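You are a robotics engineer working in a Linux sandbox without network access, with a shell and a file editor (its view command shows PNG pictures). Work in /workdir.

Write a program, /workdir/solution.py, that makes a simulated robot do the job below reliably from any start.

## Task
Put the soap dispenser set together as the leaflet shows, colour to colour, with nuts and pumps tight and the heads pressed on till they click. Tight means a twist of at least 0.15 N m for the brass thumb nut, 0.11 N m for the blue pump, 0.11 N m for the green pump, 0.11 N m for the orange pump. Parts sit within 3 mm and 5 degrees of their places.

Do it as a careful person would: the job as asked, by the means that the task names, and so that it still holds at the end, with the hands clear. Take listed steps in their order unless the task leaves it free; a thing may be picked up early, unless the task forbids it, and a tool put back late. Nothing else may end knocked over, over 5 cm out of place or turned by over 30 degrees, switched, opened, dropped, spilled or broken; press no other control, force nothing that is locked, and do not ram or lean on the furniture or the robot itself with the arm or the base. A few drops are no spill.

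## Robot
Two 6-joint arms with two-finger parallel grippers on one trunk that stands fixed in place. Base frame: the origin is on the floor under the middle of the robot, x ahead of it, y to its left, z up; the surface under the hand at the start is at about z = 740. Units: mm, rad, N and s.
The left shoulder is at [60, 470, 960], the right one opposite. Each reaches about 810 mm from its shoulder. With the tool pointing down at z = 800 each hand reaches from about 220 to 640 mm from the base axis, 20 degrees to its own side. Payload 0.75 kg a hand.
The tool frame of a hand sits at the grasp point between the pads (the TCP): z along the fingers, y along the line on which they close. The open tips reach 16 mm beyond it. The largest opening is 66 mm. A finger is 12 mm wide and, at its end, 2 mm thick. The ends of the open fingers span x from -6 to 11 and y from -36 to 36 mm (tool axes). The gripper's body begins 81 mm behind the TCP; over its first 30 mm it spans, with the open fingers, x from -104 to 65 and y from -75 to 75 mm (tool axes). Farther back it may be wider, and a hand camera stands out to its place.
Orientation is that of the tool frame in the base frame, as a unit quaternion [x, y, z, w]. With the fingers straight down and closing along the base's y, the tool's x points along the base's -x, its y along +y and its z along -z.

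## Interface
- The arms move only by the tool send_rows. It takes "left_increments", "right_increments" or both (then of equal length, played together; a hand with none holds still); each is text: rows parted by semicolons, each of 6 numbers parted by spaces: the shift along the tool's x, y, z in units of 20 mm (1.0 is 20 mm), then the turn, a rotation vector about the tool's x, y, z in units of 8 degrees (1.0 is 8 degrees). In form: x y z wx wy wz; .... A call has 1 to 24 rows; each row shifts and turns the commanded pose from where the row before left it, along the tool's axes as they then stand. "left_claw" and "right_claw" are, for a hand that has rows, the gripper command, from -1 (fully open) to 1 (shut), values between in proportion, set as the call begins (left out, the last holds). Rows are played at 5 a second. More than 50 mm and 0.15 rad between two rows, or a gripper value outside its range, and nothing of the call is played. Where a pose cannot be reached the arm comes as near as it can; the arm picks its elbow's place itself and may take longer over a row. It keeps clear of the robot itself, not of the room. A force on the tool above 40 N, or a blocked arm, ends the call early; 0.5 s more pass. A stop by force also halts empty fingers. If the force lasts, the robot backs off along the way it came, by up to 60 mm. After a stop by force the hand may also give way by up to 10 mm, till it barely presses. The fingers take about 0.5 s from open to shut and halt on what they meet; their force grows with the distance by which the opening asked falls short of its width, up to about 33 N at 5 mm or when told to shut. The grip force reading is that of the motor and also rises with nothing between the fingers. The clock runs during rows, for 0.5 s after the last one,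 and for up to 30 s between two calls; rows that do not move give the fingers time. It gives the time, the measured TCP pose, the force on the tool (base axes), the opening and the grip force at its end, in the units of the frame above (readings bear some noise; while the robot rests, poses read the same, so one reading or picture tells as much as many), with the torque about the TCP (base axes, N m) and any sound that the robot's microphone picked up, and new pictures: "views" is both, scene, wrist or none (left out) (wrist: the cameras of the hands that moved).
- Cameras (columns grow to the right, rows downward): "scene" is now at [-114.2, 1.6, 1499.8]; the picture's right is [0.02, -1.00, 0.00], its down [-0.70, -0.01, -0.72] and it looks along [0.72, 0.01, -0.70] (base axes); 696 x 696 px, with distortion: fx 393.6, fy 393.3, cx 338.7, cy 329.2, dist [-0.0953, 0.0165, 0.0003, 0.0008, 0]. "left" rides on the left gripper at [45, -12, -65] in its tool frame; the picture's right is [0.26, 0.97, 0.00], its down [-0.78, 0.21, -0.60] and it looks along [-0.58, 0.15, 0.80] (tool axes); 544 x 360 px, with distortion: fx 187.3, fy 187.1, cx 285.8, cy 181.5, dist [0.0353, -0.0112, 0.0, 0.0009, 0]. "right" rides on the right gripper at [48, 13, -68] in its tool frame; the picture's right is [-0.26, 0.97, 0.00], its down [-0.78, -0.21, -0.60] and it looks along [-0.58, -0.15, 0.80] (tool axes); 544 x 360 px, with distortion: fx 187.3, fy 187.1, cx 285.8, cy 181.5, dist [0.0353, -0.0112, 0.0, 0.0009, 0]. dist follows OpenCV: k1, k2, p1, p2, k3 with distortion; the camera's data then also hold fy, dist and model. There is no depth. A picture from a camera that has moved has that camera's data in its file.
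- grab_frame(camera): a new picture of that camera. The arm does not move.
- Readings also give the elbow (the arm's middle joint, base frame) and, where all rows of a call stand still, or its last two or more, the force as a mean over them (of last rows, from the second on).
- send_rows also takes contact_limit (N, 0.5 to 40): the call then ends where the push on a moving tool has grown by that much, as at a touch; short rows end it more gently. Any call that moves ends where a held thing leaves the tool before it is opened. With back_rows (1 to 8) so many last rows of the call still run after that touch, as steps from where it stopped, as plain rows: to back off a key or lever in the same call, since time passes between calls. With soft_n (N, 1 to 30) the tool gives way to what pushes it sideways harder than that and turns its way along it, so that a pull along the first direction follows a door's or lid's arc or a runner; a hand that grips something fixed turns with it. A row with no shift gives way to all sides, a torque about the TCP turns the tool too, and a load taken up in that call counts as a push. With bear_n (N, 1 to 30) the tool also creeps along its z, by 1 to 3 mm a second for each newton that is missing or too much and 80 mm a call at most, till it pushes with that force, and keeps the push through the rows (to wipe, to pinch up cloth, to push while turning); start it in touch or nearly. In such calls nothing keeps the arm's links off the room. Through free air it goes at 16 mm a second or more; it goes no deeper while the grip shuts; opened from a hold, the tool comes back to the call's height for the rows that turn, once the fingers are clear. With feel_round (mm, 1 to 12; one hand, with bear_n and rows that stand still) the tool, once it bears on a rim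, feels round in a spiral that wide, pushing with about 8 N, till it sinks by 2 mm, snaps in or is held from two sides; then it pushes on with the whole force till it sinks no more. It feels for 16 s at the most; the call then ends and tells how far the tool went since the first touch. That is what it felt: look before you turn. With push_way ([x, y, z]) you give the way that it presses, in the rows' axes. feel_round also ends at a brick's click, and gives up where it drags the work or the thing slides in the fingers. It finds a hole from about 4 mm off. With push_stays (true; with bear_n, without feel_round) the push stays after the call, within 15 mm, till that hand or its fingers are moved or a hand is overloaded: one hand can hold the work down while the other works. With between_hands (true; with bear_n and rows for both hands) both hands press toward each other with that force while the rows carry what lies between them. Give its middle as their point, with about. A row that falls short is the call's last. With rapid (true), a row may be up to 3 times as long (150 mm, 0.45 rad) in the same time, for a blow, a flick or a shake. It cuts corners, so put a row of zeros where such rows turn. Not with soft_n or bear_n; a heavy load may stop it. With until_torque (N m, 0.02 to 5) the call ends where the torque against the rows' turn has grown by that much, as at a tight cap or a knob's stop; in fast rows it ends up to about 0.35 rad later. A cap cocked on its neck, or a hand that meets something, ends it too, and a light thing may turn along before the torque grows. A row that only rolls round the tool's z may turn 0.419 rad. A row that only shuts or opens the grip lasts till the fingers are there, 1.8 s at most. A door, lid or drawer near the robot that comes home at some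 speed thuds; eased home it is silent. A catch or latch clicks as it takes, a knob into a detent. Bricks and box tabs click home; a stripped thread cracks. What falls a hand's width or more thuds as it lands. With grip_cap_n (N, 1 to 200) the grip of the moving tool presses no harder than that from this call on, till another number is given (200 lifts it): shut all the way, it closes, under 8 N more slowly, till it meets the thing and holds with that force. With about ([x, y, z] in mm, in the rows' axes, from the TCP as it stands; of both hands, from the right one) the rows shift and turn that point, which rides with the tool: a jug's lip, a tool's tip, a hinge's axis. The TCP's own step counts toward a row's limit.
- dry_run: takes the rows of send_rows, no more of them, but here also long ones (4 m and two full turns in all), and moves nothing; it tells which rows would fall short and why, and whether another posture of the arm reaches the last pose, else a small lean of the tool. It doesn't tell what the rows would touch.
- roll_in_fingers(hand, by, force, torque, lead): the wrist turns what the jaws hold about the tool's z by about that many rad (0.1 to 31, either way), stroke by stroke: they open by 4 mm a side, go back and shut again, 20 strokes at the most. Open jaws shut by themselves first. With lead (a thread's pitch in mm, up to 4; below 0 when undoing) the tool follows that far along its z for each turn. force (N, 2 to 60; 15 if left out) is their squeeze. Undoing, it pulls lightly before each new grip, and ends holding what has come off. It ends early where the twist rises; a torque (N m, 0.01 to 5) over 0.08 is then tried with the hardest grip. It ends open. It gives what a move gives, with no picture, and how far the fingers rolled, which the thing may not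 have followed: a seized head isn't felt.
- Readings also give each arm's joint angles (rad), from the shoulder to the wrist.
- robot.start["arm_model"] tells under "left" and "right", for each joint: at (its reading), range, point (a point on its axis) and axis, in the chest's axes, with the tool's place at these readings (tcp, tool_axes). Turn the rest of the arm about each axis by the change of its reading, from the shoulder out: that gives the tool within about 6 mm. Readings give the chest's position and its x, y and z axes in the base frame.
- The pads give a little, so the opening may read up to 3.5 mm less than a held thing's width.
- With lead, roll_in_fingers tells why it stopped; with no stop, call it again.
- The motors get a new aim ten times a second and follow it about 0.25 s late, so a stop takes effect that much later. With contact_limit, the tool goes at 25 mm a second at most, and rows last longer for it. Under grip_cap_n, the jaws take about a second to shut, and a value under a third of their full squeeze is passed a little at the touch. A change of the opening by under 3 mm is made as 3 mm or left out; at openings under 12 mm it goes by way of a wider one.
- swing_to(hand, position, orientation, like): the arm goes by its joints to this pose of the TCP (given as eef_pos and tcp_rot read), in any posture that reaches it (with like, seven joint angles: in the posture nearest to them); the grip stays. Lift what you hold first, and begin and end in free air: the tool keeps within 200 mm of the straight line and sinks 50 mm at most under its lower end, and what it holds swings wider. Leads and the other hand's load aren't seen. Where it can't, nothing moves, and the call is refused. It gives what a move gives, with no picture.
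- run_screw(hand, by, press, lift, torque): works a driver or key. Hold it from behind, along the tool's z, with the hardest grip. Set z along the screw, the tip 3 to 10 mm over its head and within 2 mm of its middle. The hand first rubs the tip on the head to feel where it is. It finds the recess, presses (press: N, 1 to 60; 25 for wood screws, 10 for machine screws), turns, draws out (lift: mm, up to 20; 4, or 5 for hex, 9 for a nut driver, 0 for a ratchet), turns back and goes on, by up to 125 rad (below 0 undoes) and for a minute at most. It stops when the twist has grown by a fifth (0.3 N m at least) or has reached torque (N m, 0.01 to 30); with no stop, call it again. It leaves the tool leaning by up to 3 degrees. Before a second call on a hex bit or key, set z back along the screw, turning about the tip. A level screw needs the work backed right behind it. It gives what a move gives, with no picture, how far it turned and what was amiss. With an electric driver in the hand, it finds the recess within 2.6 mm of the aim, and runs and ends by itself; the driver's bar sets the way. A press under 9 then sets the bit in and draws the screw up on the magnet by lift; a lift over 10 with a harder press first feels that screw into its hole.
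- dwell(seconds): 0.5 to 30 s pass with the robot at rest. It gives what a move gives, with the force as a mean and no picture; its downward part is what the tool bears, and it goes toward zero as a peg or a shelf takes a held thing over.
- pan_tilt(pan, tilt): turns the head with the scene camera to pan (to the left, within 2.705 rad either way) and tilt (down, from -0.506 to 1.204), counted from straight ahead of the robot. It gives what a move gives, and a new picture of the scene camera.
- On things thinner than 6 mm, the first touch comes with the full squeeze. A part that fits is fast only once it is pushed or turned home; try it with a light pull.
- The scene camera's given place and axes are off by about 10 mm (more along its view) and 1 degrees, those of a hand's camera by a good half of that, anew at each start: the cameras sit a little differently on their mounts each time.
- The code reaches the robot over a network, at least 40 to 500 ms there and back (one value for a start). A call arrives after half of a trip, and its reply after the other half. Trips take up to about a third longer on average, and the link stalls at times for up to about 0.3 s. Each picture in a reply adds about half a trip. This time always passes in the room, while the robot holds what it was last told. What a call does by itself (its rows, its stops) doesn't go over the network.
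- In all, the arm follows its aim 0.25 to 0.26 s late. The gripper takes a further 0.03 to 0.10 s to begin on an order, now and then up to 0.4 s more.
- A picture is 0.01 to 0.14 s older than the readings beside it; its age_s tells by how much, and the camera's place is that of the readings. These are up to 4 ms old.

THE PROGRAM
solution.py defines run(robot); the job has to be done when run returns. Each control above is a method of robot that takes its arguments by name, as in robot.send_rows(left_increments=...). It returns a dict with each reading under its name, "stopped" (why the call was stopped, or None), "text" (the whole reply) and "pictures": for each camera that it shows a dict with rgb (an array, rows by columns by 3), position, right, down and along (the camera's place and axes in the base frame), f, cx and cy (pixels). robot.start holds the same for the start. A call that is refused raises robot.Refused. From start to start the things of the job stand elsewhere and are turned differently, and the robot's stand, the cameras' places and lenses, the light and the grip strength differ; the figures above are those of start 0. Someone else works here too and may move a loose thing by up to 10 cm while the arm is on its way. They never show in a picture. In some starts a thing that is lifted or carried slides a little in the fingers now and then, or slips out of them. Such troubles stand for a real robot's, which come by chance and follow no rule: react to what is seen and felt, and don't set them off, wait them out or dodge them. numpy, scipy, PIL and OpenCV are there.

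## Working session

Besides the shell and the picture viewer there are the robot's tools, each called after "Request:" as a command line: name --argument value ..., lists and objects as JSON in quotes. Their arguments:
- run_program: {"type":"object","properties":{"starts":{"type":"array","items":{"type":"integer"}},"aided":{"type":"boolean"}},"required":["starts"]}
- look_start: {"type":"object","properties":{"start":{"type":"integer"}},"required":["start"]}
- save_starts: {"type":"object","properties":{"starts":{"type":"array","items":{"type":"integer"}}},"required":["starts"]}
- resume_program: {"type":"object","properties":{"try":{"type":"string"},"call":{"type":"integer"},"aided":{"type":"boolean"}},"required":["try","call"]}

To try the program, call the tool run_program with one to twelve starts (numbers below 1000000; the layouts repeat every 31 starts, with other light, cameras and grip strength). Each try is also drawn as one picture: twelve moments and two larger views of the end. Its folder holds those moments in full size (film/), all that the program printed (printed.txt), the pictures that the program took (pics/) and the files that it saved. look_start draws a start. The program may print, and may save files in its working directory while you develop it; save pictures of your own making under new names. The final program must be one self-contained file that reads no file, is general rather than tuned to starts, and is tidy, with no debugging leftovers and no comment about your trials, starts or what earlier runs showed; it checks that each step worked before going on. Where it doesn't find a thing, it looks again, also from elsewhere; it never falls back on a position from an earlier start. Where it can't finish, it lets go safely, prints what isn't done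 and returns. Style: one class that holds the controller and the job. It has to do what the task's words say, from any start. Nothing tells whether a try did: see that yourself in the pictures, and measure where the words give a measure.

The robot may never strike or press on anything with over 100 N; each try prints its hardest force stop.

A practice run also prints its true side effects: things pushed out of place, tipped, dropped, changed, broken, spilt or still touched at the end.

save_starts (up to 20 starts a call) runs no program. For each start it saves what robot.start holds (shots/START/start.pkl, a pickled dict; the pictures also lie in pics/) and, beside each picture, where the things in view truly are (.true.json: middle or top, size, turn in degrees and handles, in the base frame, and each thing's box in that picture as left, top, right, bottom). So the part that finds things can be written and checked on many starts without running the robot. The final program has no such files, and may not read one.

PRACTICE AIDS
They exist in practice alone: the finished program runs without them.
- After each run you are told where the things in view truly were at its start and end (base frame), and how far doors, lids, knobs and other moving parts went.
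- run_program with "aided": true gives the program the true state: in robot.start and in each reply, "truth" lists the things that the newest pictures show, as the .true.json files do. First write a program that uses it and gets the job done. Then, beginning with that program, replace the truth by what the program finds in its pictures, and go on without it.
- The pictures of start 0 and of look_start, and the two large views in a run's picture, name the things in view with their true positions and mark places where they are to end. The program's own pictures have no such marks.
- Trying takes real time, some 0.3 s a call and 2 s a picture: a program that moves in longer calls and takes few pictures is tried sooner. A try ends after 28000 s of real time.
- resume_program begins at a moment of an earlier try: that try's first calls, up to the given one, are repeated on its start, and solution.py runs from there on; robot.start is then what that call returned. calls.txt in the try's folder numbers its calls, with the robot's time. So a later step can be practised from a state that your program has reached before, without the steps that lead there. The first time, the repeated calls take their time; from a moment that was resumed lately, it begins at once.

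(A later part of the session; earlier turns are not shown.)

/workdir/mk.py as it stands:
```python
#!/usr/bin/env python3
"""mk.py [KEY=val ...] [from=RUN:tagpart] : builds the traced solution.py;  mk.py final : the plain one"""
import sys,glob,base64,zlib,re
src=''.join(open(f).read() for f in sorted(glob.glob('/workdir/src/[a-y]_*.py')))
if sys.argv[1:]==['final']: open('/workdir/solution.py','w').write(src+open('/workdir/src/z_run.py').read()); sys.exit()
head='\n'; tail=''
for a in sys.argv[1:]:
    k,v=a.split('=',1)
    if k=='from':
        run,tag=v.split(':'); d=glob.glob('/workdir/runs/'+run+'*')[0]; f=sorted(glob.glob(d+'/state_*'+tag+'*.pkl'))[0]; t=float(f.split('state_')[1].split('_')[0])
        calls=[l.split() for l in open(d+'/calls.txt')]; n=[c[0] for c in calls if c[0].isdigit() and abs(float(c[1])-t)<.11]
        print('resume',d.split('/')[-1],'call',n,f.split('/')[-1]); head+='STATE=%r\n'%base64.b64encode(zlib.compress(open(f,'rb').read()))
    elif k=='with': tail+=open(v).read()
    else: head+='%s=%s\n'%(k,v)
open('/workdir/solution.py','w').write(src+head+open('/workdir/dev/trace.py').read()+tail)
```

```bash
cd /workdir && head -62 runs/041_start9/printed.txt | cut -c1-130; tail -8 runs/041_start9/calls.txt
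```

```text
 202 REACH_FOR orange bottle left c1 w22 tilt30 e2.20
 214  refit orange bottle 0.82/0.2 d [-0.1  0.8 -0.2] err [ 1.4 -0.3  0.3] l0/0
 216  refit orange bottle 0.84/0.2 d [-0.1  0.3 -0.3] err [ 1.3  0.  -0. ] l0/0
 216  refit blue bottle 0.79/0.1 d [-0.2  1.1 -0.3] err [-0.7  1.5 -0. ] l1/0
 216  refit left nut 0.00/0.0 d [0. 0. 0.] err [ 0.7 -0.4  0.5] l0/0
 223 grip 0.72/0.5 gap 20.4 d [-0.6  0.1  0.7] [-0.  0.  0.] err [ 0.6  0.3 -0.2] l0/0
 226 grip 0.76/0.7 gap 20.4 d [-0.3 -0.1  0.4] [0. 0. 0.] err [ 0.4  1.  -0.9] l1/1
 226 SEAT orange bottle left c0 w22 tilt31 e1.27
 232  grip 0.71/0.7 gap 20.4 d [-0.3 -0.2  0.3] [0. 0. 0.] err [ 1.3 -1.7 -2.5] l0/1
 232  refit stand 0.79/-0.1 d [-0.4 -0.6 -0.4] err [ 0.3 -1.  -0.7] l0/0
 234  grip 0.72/0.7 gap 20.4 d [ 0.4  0.1 -0.3] [ 0. -0.  0.] err [ 1.3 -1.9 -1.8] l0/1
 234  refit stand 0.85/-0.2 d [ 0.4 -0.2 -0.2] err [ 0.7 -1.3 -0.9] l0/0
 239  peck [ 1.8 -0.   5.4]
 247  CHECK_SEAT orange bottle
 247   refit stand 0.83/0.0 d [-0.4  0.  -0.1] err [ 0.3 -1.3 -1. ] l0/0
 247   refit orange bottle 0.83/0.1 d [ 0.9 -0.2  1.6] err [-0.5 -0.8  0.6] l1/0
 247 DONE orange bottle [ 1.  0. 70.] yaw 1.0 tilt 0 stand [418.0, 50.0] -90.0 real 39
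 247 REACH_FOR green bottle left c1 w22 tilt9 e2.59
 251  refit green bottle 0.51/0.1 d [ 0.7 -0.3 -0.2] err [ 1.  -0.3  0.8] l1/0
 254  refit green bottle 0.56/0.0 d [ 0.5 -0.8 -0.5] err [ 1.3 -0.6  0.3] l0/0
 254  refit neck bar 0.86/-0.2 d [ 1.1 -1.  -0.1] err [ 2.2 -1.1 -1. ] l0/0
 254  refit left nut 0.89/-0.1 d [-0.   0.4 -0. ] err [ 0.7 -0.1  0.5] l0/0
 258 grip 0.17/-1.0 gap 19.0 d [ 0. -0.  0.] [0. 0. 0.] err [1.9 0.1 0.3] l0/0
 262 grip 0.26/-1.4 gap 19.0 d [ 0. -0.  0.] [0. 0. 0.] err [ 2.  -0.2 -0. ] l1/0
 262 SEAT green bottle left c1 w22 tilt10 e1.12
 269  grip 0.56/-0.1 gap 19.0 d [-5.1  1.3  6.3] [2. 3. 1.] err [ 1.2 -5.1 -5.9] l4/1
 269  refit stand 0.87/0.2 d [ 0.3  0.9 -0.1] err [ 0.5 -0.4 -1.1] l0/0
 272  grip 0.57/-0.1 gap 19.0 d [-0.2  0.   0.2] [0. 0. 0.] err [ 1.  -4.8 -5.8] l0/4
 272  refit stand 0.91/0.2 d [ 0.   0.7 -0.1] err [ 0.6  0.3 -1.1] l0/0
 276  peck [-1.3 -0.3  5.6]
 284  CHECK_SEAT green bottle
 284   refit stand 0.90/0.2 d [-0.1 -0.9  0. ] err [ 0.5 -0.5 -1.1] l0/0
 284   refit green bottle 0.75/-0.0 d [-0.2 -1.3  2.7] err [ 1.  -0.8  1.9] l1/0
 284 DONE green bottle [-1.  0. 70.] yaw 2.0 tilt 0 stand [418.0, 50.0] -90.0 real 79
 284 REACH_FOR blue bottle left c1 w22 tilt9 e2.80
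 290  refit blue bottle 0.60/0.0 d [ 2.9 -2.1 -0.2] err [ 2.  -0.1 -0.2] l0/0
 293  refit blue bottle 0.65/0.1 d [ 0.1 -0.  -0.3] err [ 2.   0.  -0.5] l0/0
 297 grip 0.44/0.4 gap 20.9 d [-0.2  0.9  0. ] [ 0. -0.  0.] err [ 2.3 -0.2 -0.5] l1/0
 300 grip 0.58/0.5 gap 20.9 d [-0.   0.4  0.3] [ 0. -0. -0.] err [ 2.2 -0.4 -0.5] l1/0
 300 SEAT blue bottle left c1 w22 tilt9 e1.40
 307  grip 0.83/0.7 gap 20.9 d [-0.2 -0.3 -0.1] [-0.  1. -0.] err [ 0.9  0.2 -2. ] l1/1
 307  refit stand 0.89/0.1 d [ 0.8 -0.4  0.4] err [ 1.3 -1.  -0.7] l0/0
 310  grip 0.86/0.8 gap 20.9 d [-0.1 -0.1  0. ] [-0.  0.  0.] err [ 0.8  0.4 -2.1] l0/1
 310  refit stand 0.87/0.0 d [-0.2  0.2  0.2] err [ 1.1 -0.8 -0.5] l0/0
 315  peck [-0.4 -0.2  6.6]
 322  CHECK_SEAT blue bottle
 322   refit stand 0.82/-0.1 d [ 0.5  0.3 -0.3] err [ 1.6 -0.4 -0.8] l0/0
 322   refit blue bottle 0.89/0.5 d [-0.3  0.1 -1.5] err [ 2.  -0.1 -1.8] l0/0
 322 DONE blue bottle [-1.  0. 70.] yaw 181.0 tilt 0 stand [418.0, 50.0] -90.0 real 112
 322 REACH_FOR neck bar left c3 w42 tilt9 e1.56
 327  refit neck bar 0.82/0.1 d [-0.8  1.3  0.2] err [ 1.4  0.2 -0.8] l0/0
 329  refit neck bar 0.83/0.1 d [ 0.1 -0.  -0.1] err [ 1.5  0.2 -0.9] l0/0
 329  refit right nut 0.84/0.3 d [ 0.5  0.2 -0.1] err [ 1.3 -0.  -0.3] l0/0
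 329  refit rest 0.64/-0.2 d [0.2 4.2 0.1] err [ 1.3  4.  -0.8] l0/0
 334 grip 0.73/0.1 gap 41.4 d [-0.2 -0.1  0. ] [ 1. -0. -0.] err [ 1.   0.3 -0.8] l1/0
 337 grip 0.58/0.2 gap 41.4 d [0.  0.  0.1] [ 0.  0. -0.] err [ 1.3 -0.9 -0.5] l1/0
 337 SEAT neck bar left c1 w42 tilt9 e1.15
 344  grip 0.73/0.2 gap 41.4 d [-0.  -0.   0.1] [-0. -0.  0.] err [ 1.1 -1.5 -0.8] l1/1
 344  refit stand 0.81/0.0 d [-0.9 -0.   0. ] err [ 0.6 -0.4 -0.8] l0/0
 347  grip 0.76/0.2 gap 41.4 d [-0.1  0.   0.2] [-0. -0.  0.] err [ 1.1 -1.4 -1.6] l0/1
 347  refit stand 0.89/-0.2 d [-0.3 -0.   0. ] err [ 0.4 -0.4 -0.8] l0/0
 352  peck [-0.7 -1.2  6.4]
324 614.3 s send_rows
325 615.9 s send_rows
326 621.4 s send_rows
327 624.8 s send_rows
328 625.7 s send_rows
329 626.8 s send_rows
330 628.9 s send_rows
331 633.7 s send_rows
```

View /workdir/runs/041_start9/film.png

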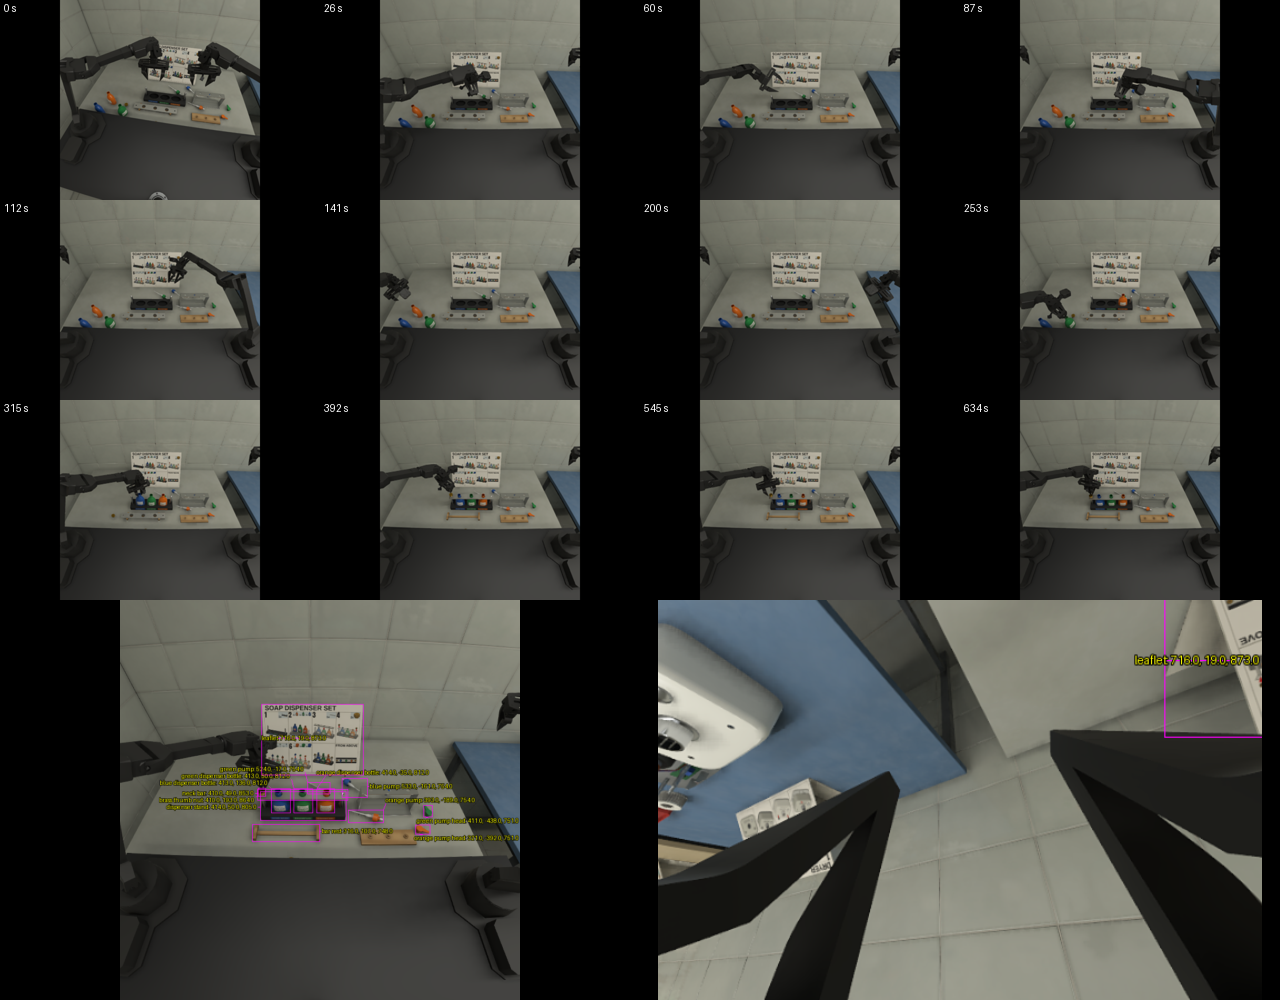

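```bash
cd /workdir && wc -l src/* dev/trace.py mk.py
```

```text
   277 src/a_geom.py
   132 src/b_shapes.py
   292 src/c_vision.py
   137 src/c_wsearch.py
   364 src/d_plan.py
   207 src/e_motion.py
   178 src/f_survey.py
   291 src/g_handling.py
    87 src/h_job.py
   104 dev/trace.py
    15 mk.py
  2084 total
```

```bash
cd /workdir && cat src/a_geom.py src/b_shapes.py
```

```text
"""Puts the soap dispenser set together with two arms.

The hands first calibrate their joints and cameras on the stand and survey the
table. Every part is then found again from close by, gripped, measured in the
fingers and fitted, in the leaflet's order: bottles, neck bar, nuts, pumps and
heads. Each step is checked by sight or touch before the next one begins.

Lengths are in mm, angles in rad unless a name says degrees. A pose is a 4 x 4
matrix in the base frame.
"""
from functools import lru_cache
from types import SimpleNamespace as Record

import cv2
import numpy as np
from scipy.ndimage import map_coordinates
from scipy.optimize import least_squares
from scipy.spatial import ConvexHull
from scipy.spatial.transform import Rotation

# ---------------------------------------------------------------- geometry

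UP = np.array([0.0, 0.0, 1.0])


def rot_x(a):
    c, s = np.cos(a), np.sin(a)
    return np.array([[1, 0, 0], [0, c, -s], [0, s, c]])


def rot_y(a):
    c, s = np.cos(a), np.sin(a)
    return np.array([[c, 0, s], [0, 1, 0], [-s, 0, c]])


def rot_z(a):
    c, s = np.cos(a), np.sin(a)
    return np.array([[c, -s, 0], [s, c, 0], [0, 0, 1]])


def pose(rotation=None, position=(0, 0, 0)):
    T = np.eye(4)
    if rotation is not None:
        T[:3, :3] = rotation
    T[:3, 3] = position
    return T


def inverse(T):
    return pose(T[:3, :3].T, -T[:3, :3].T @ T[:3, 3])


def apply(T, points):
    return np.asarray(points, float) @ T[:3, :3].T + T[:3, 3]


def shifted(T, by):
    return pose(T[:3, :3], T[:3, 3] + by)


def to_pose(v):
    """The pose of a shift and a rotation vector."""
    return pose(cv2.Rodrigues(np.array(v[3:6], float))[0], v[:3])


def to_vector(T):
    return np.r_[T[:3, 3], Rotation.from_matrix(T[:3, :3]).as_rotvec()]


def nudged(T, v):
    """T shifted and turned about its own origin, both in base axes."""
    return pose(to_pose(v)[:3, :3] @ T[:3, :3], T[:3, 3] + v[:3])


def turned_about(T, point, angle):
    """T turned about the vertical through a point."""
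    return pose(rot_z(angle), point - rot_z(angle) @ point) @ T


def between(A, B, share):
    turn = to_vector(inverse(A) @ B)[3:] * share
    return pose(A[:3, :3] @ to_pose(np.r_[0, 0, 0, turn])[:3, :3],
                A[:3, 3] + share * (B[:3, 3] - A[:3, 3]))


def straight(A, B, step):
    """Poses from A (left out) to B, about a step apart."""
    move = to_vector(inverse(A) @ B)
    count = int(max(np.linalg.norm(move[:3]), 200 * np.linalg.norm(move[3:])) / step) + 1
    return [between(A, B, k / count) for k in range(1, count + 1)]


def unit(v):
    return v / (np.linalg.norm(v, axis=-1, keepdims=True) + 1e-12)


def wrap(angle, period=2 * np.pi):
    return (angle + period / 2) % period - period / 2


def heading(T):
    return np.arctan2(T[1, 0], T[0, 0])


def lean(T):
    """Degrees between a pose's z axis and the vertical."""
    return np.degrees(np.arccos(np.clip(T[2, 2], -1, 1)))


def tool_axes(azimuth, tilt, roll=0.0):
    """A tool that points down, tilted toward an azimuth and rolled about its z."""
    return rot_z(azimuth) @ rot_y(np.pi - tilt) @ rot_z(roll)


# -------------------------------------------------------------- kinematics

HANDS = ("left", "right")
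OTHER = {"left": "right", "right": "left"}
MIRROR = {"left": -1.0, "right": 1.0}
SHOULDER = {"left": np.array([60.0, 470, 960]), "right": np.array([60.0, -470, 960])}
UPPER_ARM = np.array([60.0, 0, 300])
FOREARM, HAND_LENGTH = 300.0, 199.7
JOINT_LOW = np.array([-3.0, -1.7, 0.36, -2.95, -1.75, -2.97])
JOINT_HIGH = np.array([3.0, 1.17, 2.9, 2.95, 2.1, 2.97])


def links(hand, q):
    """Axes of the arm's links, with the elbow's and the wrist's place."""
    s = MIRROR[hand]
    waist = rot_z(s * q[0])
    upper = waist @ rot_y(q[1])
    fore = upper @ rot_y(q[2])
    rolled = fore @ rot_z(s * q[3])
    bent = rolled @ rot_y(q[4])
    elbow = SHOULDER[hand] + upper @ UPPER_ARM
    return (upper, fore, rolled, bent, bent @ rot_z(s * q[5])), elbow, elbow + FOREARM * fore[:, 2]


def forward(hand, q):
    axes, _, wrist = links(hand, q)
    return pose(axes[4], wrist + HAND_LENGTH * axes[4][:, 2])


def joint_lines(hand, q):
    """A point on each joint's axis, and its direction."""
    (upper, fore, rolled, bent, _), elbow, wrist = links(hand, q)
    s = MIRROR[hand]
    return (np.array([SHOULDER[hand], SHOULDER[hand], elbow, wrist, wrist, wrist]),
            np.array([s * UP, upper[:, 1], upper[:, 1], s * fore[:, 2], rolled[:, 1], s * bent[:, 2]]))


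def jacobian(hand, q, point):
    places, axes = joint_lines(hand, q)
    return np.vstack([np.cross(axes, point - places).T, axes.T])


def gravity_torque(hand, q):
    """N m that the arm's own weight puts on each joint."""
    (upper, fore, _, bent, tool), elbow, wrist = links(hand, q)
    places, axes = joint_lines(hand, q)
    torque = np.zeros(6)
    for joints, mass, centre in ((2, 0.79, SHOULDER[hand] + upper @ [21, 0, 206]),
                                 (3, 0.32, elbow + 106 * fore[:, 2]),
                                 (4, 0.41, elbow + 251 * fore[:, 2]),
                                 (5, 0.12, wrist + 47 * bent[:, 2]),
                                 (6, 0.60, wrist + tool @ [-22, 0, 120])):
        arm = centre - places[:joints]
        torque[:joints] += 0.00981 * mass * (axes[:joints, 1] * arm[:, 0] - axes[:joints, 0] * arm[:, 1])
    return torque


def postures(hand, poses):
    """Joint angles for many tool poses, shaped (pose, wrist flip, joint); NaN where out of reach."""
    s, upper = MIRROR[hand], np.linalg.norm(UPPER_ARM)
    R = poses[:, :3, :3]
    wrist = poses[:, :3, 3] - HAND_LENGTH * R[:, :, 2] - SHOULDER[hand]
    azimuth = np.arctan2(wrist[:, 1], wrist[:, 0])
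    cosine = ((wrist ** 2).sum(1) - upper ** 2 - FOREARM ** 2) / (2 * upper * FOREARM)
    bend = np.arccos(np.clip(cosine, -1, 1))
    pitch = (np.arctan2(np.hypot(wrist[:, 0], wrist[:, 1]), wrist[:, 2])
             - np.arctan2(FOREARM * np.sin(bend), upper + FOREARM * np.cos(bend)))
    kink = np.arctan2(UPPER_ARM[0], UPPER_ARM[2])
    ca, sa, cp, sp = np.cos(azimuth), np.sin(azimuth), np.cos(pitch + bend), np.sin(pitch + bend)
    M = np.array([[ca * cp, sa * cp, -sp], [-sa, ca, 0 * sa], [ca * sp, sa * sp, cp]]).transpose(2, 0, 1) @ R
    q = np.stack([np.stack([s * azimuth, pitch - kink, bend + kink,
                            s * np.arctan2(f * M[:, 1, 2], f * M[:, 0, 2]),
                            f * np.arccos(np.clip(M[:, 2, 2], -1, 1)),
                            s * np.arctan2(f * M[:, 2, 1], -f * M[:, 2, 0])], 1) for f in (1, -1)], 1)
    q[((q < JOINT_LOW) | (q > JOINT_HIGH)).any(2)] = np.nan
    return q


def joint_path(hand, poses, q):
    """Joint angles that follow poses from q on without a jump; None where the arm can't."""
    path = []
    for options in postures(hand, np.array(poses)):
        jumps = np.nan_to_num(np.abs(options - q).max(1), nan=9)
        if jumps.min() > 0.6:
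            return None
        q = options[jumps.argmin()]
        path.append(q)
    return path


# ------------------------------------------------------------ convex pieces

def convex(points, colour):
    """A convex piece: corners, face planes, and edges with the faces on either side."""
    points = np.asarray(points, float)
    hull = ConvexHull(points)
    face, k = np.nonzero(hull.neighbors > np.arange(len(hull.neighbors))[:, None])
    near, far = hull.equations[face], hull.equations[hull.neighbors[face, k]]
    sharp = (near[:, :3] * far[:, :3]).sum(1) < 0.99999
    corners = points[hull.vertices]
    centre = (corners.min(0) + corners.max(0)) / 2
    return Record(corners=corners, colour=colour, planes=np.unique(hull.equations.round(5), axis=0),
                  start=points[hull.simplices[face, (k + 1) % 3]][sharp],
                  end=points[hull.simplices[face, (k + 2) % 3]][sharp],
                  near=near[sharp], far=far[sharp], centre=centre, half=corners.max(0) - centre, round=False,
                  radius=np.linalg.norm(corners - centre, axis=1).max())


def box(x, y, z, colour):
    return convex([(a, b, c) for a in x for b in y for c in z], colour)


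def ring(rx, ry, z, centre=(0, 0), sides=24):
    a = np.arange(sides) * 2 * np.pi / sides
    return np.c_[centre[0] + rx * np.cos(a), centre[1] + ry * np.sin(a), np.full(sides, float(z))]


def lathe(profile, colour, centre=(0, 0), sides=24):
    """A piece about the z axis from rows of (z, radius) or (z, x radius, y radius)."""
    grow = 2 / (1 + np.cos(np.pi / sides))
    piece = convex(np.vstack([ring(grow * row[1], grow * row[-1], row[0], centre, sides)
                              for row in profile]), colour)
    piece.round = True
    return piece


def along_edges(start, end, spacing):
    """Points along line segments, with the number of the segment that each lies on."""
    length = np.linalg.norm(end - start, axis=1)
    reach = np.r_[0, np.cumsum(length)]
    at = np.arange(spacing / 2, reach[-1], spacing)
    index = np.searchsorted(reach, at) - 1
    share = (at - reach[index]) / length[index]
    return start[index] + share[:, None] * (end - start)[index], index


def distance_to(piece, points):
    """About how far points lie outside a piece; a round one counts as the cylinder that holds it."""
    off = np.abs(points - piece.centre)
    if piece.round:
        squeeze = piece.half[0] / piece.half[1]
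        beyond = np.stack([np.hypot(off[:, 0], off[:, 1] * squeeze) - piece.half[0], off[:, 2] - piece.half[2]])
    else:
        beyond = (off - piece.half).T
    distance = np.sqrt((np.maximum(beyond, 0) ** 2).sum(0)) + np.minimum(beyond.max(0), 0)
    if not piece.round and np.abs(piece.planes[:, :3]).max(1).min() < 0.999:
        distance = np.maximum(distance, (points @ piece.planes[:, :3].T + piece.planes[:, 3]).max(1))
    return distance


def pierces(piece, eye, points, limit=1.0, margin=0.0):
    """Which rays from the eye to the points meet the piece before that share of their length."""
    rays = points - eye
    hit = np.zeros(len(points), bool)
    near = np.linalg.norm(np.cross(unit(rays), piece.centre - eye), axis=1) < piece.radius + abs(margin)
    if near.any():
        slope = rays[near] @ piece.planes[:, :3].T + 1e-12
        t = (margin - piece.planes[:, :3] @ eye - piece.planes[:, 3]) / slope
        enter, leave = np.where(slope < 0, t, 0).max(1), np.where(slope > 0, t, np.inf).min(1)
        hit[near] = (enter < leave) & (enter < limit)
    return hit


# ------------------------------------------------------ the set and the hand

TABLE = 740.0
COLOURS = ("blue", "green", "orange")
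WELLS = {"blue": 85.0, "green": 0.0, "orange": -85.0}
POSTS = (143.0, -143.0)
WELL_FLOOR, POST_TOP, STUD_TOP = 10.0, 107.0, 125.5
NECK_TOP = WELL_FLOOR + 120


def shape(kind, colour, pieces, holes=(), blank=None):
    corners = np.vstack([piece.corners for piece in pieces])
    coloured = [piece for piece in pieces if piece.colour == colour]
    middle = np.average([piece.centre for piece in coloured], 0, [piece.half.prod() for piece in coloured])
    return Record(kind=kind, colour=colour, pieces=pieces, holes=holes, blank=blank, corners=corners,
                  low=corners.min(0), high=corners.max(0), coloured=coloured, middle=middle)


def bottle_shape(colour):
    return shape("bottle", colour, [
        lathe([(0, 23, 33.7), (5, 23.3, 34.6), (56, 23.3, 34.6), (64, 22.6, 32), (72, 21.2, 28.4)], colour, sides=32),
        lathe([(72, 21.2, 28.4), (79, 19.1, 24.3), (86, 16.4, 19.3)], colour, sides=32),
        lathe([(86, 16.4, 19.3), (96, 11.2, 11.2)], colour, sides=32),
        lathe([(96, 11), (120, 11)], colour)], blank=box((-25, 25), (-22, 22), (12, 52), None))


def pump_shape(colour):
    return shape("pump", colour, [
        lathe([(0, 15), (18, 15)], colour), lathe([(18, 7.5), (26, 7.5)], colour, sides=16),
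        lathe([(26, 4), (38, 4)], "white", sides=16), lathe([(-30, 2), (-18.6, 6), (0, 6)], "white", sides=16),
        lathe([(-98, 2), (-30, 2)], "white", sides=12)])


def head_shape(colour):
    spout = [(x, side * half, z) for x, half in ((8, 7.3), (35.5, 3)) for side in (1, -1) for z in (15, 21.5)]
    return shape("head", colour, [lathe([(13, 13), (21.3, 13), (23, 11.2)], colour),
                                  lathe([(0, 8), (13, 8)], colour, sides=16), convex(spout, colour)])


BOTTLES = {colour: bottle_shape(colour) for colour in COLOURS}
PUMPS = {colour: pump_shape(colour) for colour in COLOURS}
HEADS = {colour: head_shape(colour) for colour in COLOURS}
NUT = shape("nut", "brass", [lathe([(6, 12), (17, 12)], "brass"), lathe([(0, 7.6), (6, 7.6)], "brass", sides=16)],
            [(0, 0, 17, 2.9), (0, 0, 0, 2.9)])
STAND = shape("stand", "dark", [box((-42.5, 42.5), (-160, 160), (0, 30), "dark")]
              + [lathe([(30, 6.5), (POST_TOP, 6.5)], "metal", (0, y), 16) for y in POSTS]
              + [lathe([(POST_TOP, 3), (STUD_TOP, 3)], "metal", (0, y), 12) for y in POSTS])
BAR = shape("bar", "metal", [box((-21, 21), (-158, 158), (0, 6), "metal")],
            [(0, y, 6, 13) for y in WELLS.values()] + [(0, y, 6, 3.5) for y in POSTS])
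BARRED_STAND = shape("stand", "dark", STAND.pieces + [box((-21, 21), (-158, 158), (POST_TOP, POST_TOP + 6), "metal")])
REST = shape("rest", "wood", [box((-30, 30), (y - 6, y + 6), (0, 16), "wood") for y in (110, -110)]
             + [box((-6, 6), (-104, 104), (0, 4), "wood")])
PEG_BOARD = shape("peg board", "wood", [box((-30, 30), (-100, 100), (0, 12), "wood")]
                  + [lathe([(12, 7), (24, 3)], None, (0, y), 8) for y in (-65, 0, 65)])
HOLDER = shape("holder", "metal", [box((-20, 20), (-105, 105), (105, 108), "metal"),
                                   box((-40, 40), (-105, 105), (0, 4), "metal")]
               + [box((-20, 20), (y - 2, y + 2), (4, 105), "metal") for y in (103, -103)],
               [(0, y, 108, 7) for y in (-70, 0, 70)])
LEAFLET = shape("leaflet", "white", [convex([(x + dx, y, z) for x, z in ((0, 0), (134, 265)) for dx in (0, 2)
                                             for y in (-210, 210)], "white")])

SHAPES = {"stand": STAND, "neck bar": BAR, "peg board": PEG_BOARD, "pump holder": HOLDER,
          **{f"{colour} bottle": BOTTLES[colour] for colour in COLOURS}, "left nut": NUT, "right nut": NUT,
          **{f"{colour} pump": PUMPS[colour] for colour in COLOURS},
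          **{f"{colour} head": HEADS[colour] for colour in COLOURS}}
SEATS = {"neck bar": (0, POST_TOP), "left nut": (POSTS[0], 119.5), "right nut": (POSTS[1], 119.5),
         **{f"{colour} {kind}": (WELLS[colour], z) for colour in COLOURS
            for kind, z in (("bottle", WELL_FLOOR), ("pump", 120.0), ("head", 147.5))}}
RESTING = {"bar": [pose()],
           "bottle": [pose(), pose(rot_y(np.pi / 2), (0, 0, 23.3))],
           "nut": [pose(), pose(rot_x(np.pi), (0, 0, 17)), pose(rot_y(np.pi / 2), (0, 0, 12))],
           "pump": [pose(rot_y(1.54), (0, 0, 14.8)), pose(rot_y(1.33), (0, 0, 14.6))],
           "head": [pose(), pose(rot_x(np.pi), (0, 0, 23)), pose(rot_y(0.5), (0, 0, 3.9))]
           + [pose(rot_y(0.29) @ rot_x(side * np.pi / 2), (0, 0, 13)) for side in (1, -1)]}

PAD = np.array([3.0, 0.0, 10.0])
OPEN = 66.0
MOUNTS = {"left": to_pose([47.8, -12.2, -67.4, -0.544, -0.419, 1.263]),
          "right": to_pose([47.8, 12.7, -68.7, -0.448, -0.583, 1.760])}


def finger_ends(gap):
    """The tapering ends of the fingers, as the hand's camera sees them."""
    corners = [(x, y, z) for z, xs, ys in ((16.85, (-2.2, 7.6), (0.2, 1.45)), (-30, (-17.1, 17.9), (3.8, 20.6)))
               for x in xs for y in ys]
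    return shape("fingers", "dark", [convex([(x, side * (gap / 2 + y), z) for x, y, z in corners], "dark")
                                     for side in (1, -1)])


def finger_roots(gap):
    return [box(x, (side * (gap / 2 + 1), side * (gap / 2 + 30)), z, None) for side in (1, -1)
            for x, z in (((10, 37), (-60, -33)), ((-30, 23), (-60, -29)))]


def filled(x, y, z, radius):
    """Balls (x, y, z, radius) that fill a box."""
    axes = [np.linspace(low + radius, high - radius, max(2, int(np.ceil((high - low) / (1.4 * radius)))))
            if high - low > 2 * radius else [(low + high) / 2] for low, high in (x, y, z)]
    return [(a, b, c, 1.15 * radius) for a in axes[0] for b in axes[1] for c in axes[2]]


@lru_cache(maxsize=None)
def hand_balls(gap):
    """The gripper as balls in the tool frame."""
    balls = (filled((-38, 32), (-78, 78), (-101, -72), 14.5) + filled((44, 68), (-26, 26), (-94, -68), 12)
             + filled((-118, -40), (-26, 26), (-141, -90), 18) + filled((-42, 42), (-36, 36), (-150, -100), 24)
             + [(0, 0, -175, 36), (0, 0, -205, 36)])
    finger = filled((-28, 32), (4, 32), (-72, -34), 14)
    for z in (15.2, 12, 8.5, 4.5, 0, -5, -11, -18, -26):
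        share = (16.5 - z) / 46.5
        radius = max(1.4, 0.8 + 8.5 * share)
        low, high = -2.4 - 15 * share + radius, 7.8 + 11 * share - radius
        finger += [(x, 3.6 * share + radius, z, radius) for x in np.linspace(low, high, 3)]
    return np.array(balls + [(x, side * (gap / 2 + y), z, r) for side in (1, -1) for x, y, z, r in finger])


def part_balls(model):
    """A part as balls in its own frame."""
    balls = []
    for piece in model.pieces:
        radius = max(piece.half.min(), 3.0)
        apart = max(radius, piece.half.max() / 11)
        spans = [np.linspace(-1, 1, int(np.ceil(2 * (half - radius) / apart)) + 1) * (half - radius)
                 if half > radius + 0.5 else [0.0] for half in piece.half]
        grid = np.array([(x, y, z) for x in spans[0] for y in spans[1] for z in spans[2]])
        if piece.round and len(spans[0]) > 1:
            size = np.abs(grid[:, :2]).max(0)
            grid[:, :2] /= np.maximum(np.linalg.norm(grid[:, :2] / size, axis=1), 1)[:, None]
        balls += [(*(piece.centre + point), radius) for point in grid]
    return np.array(balls)
```

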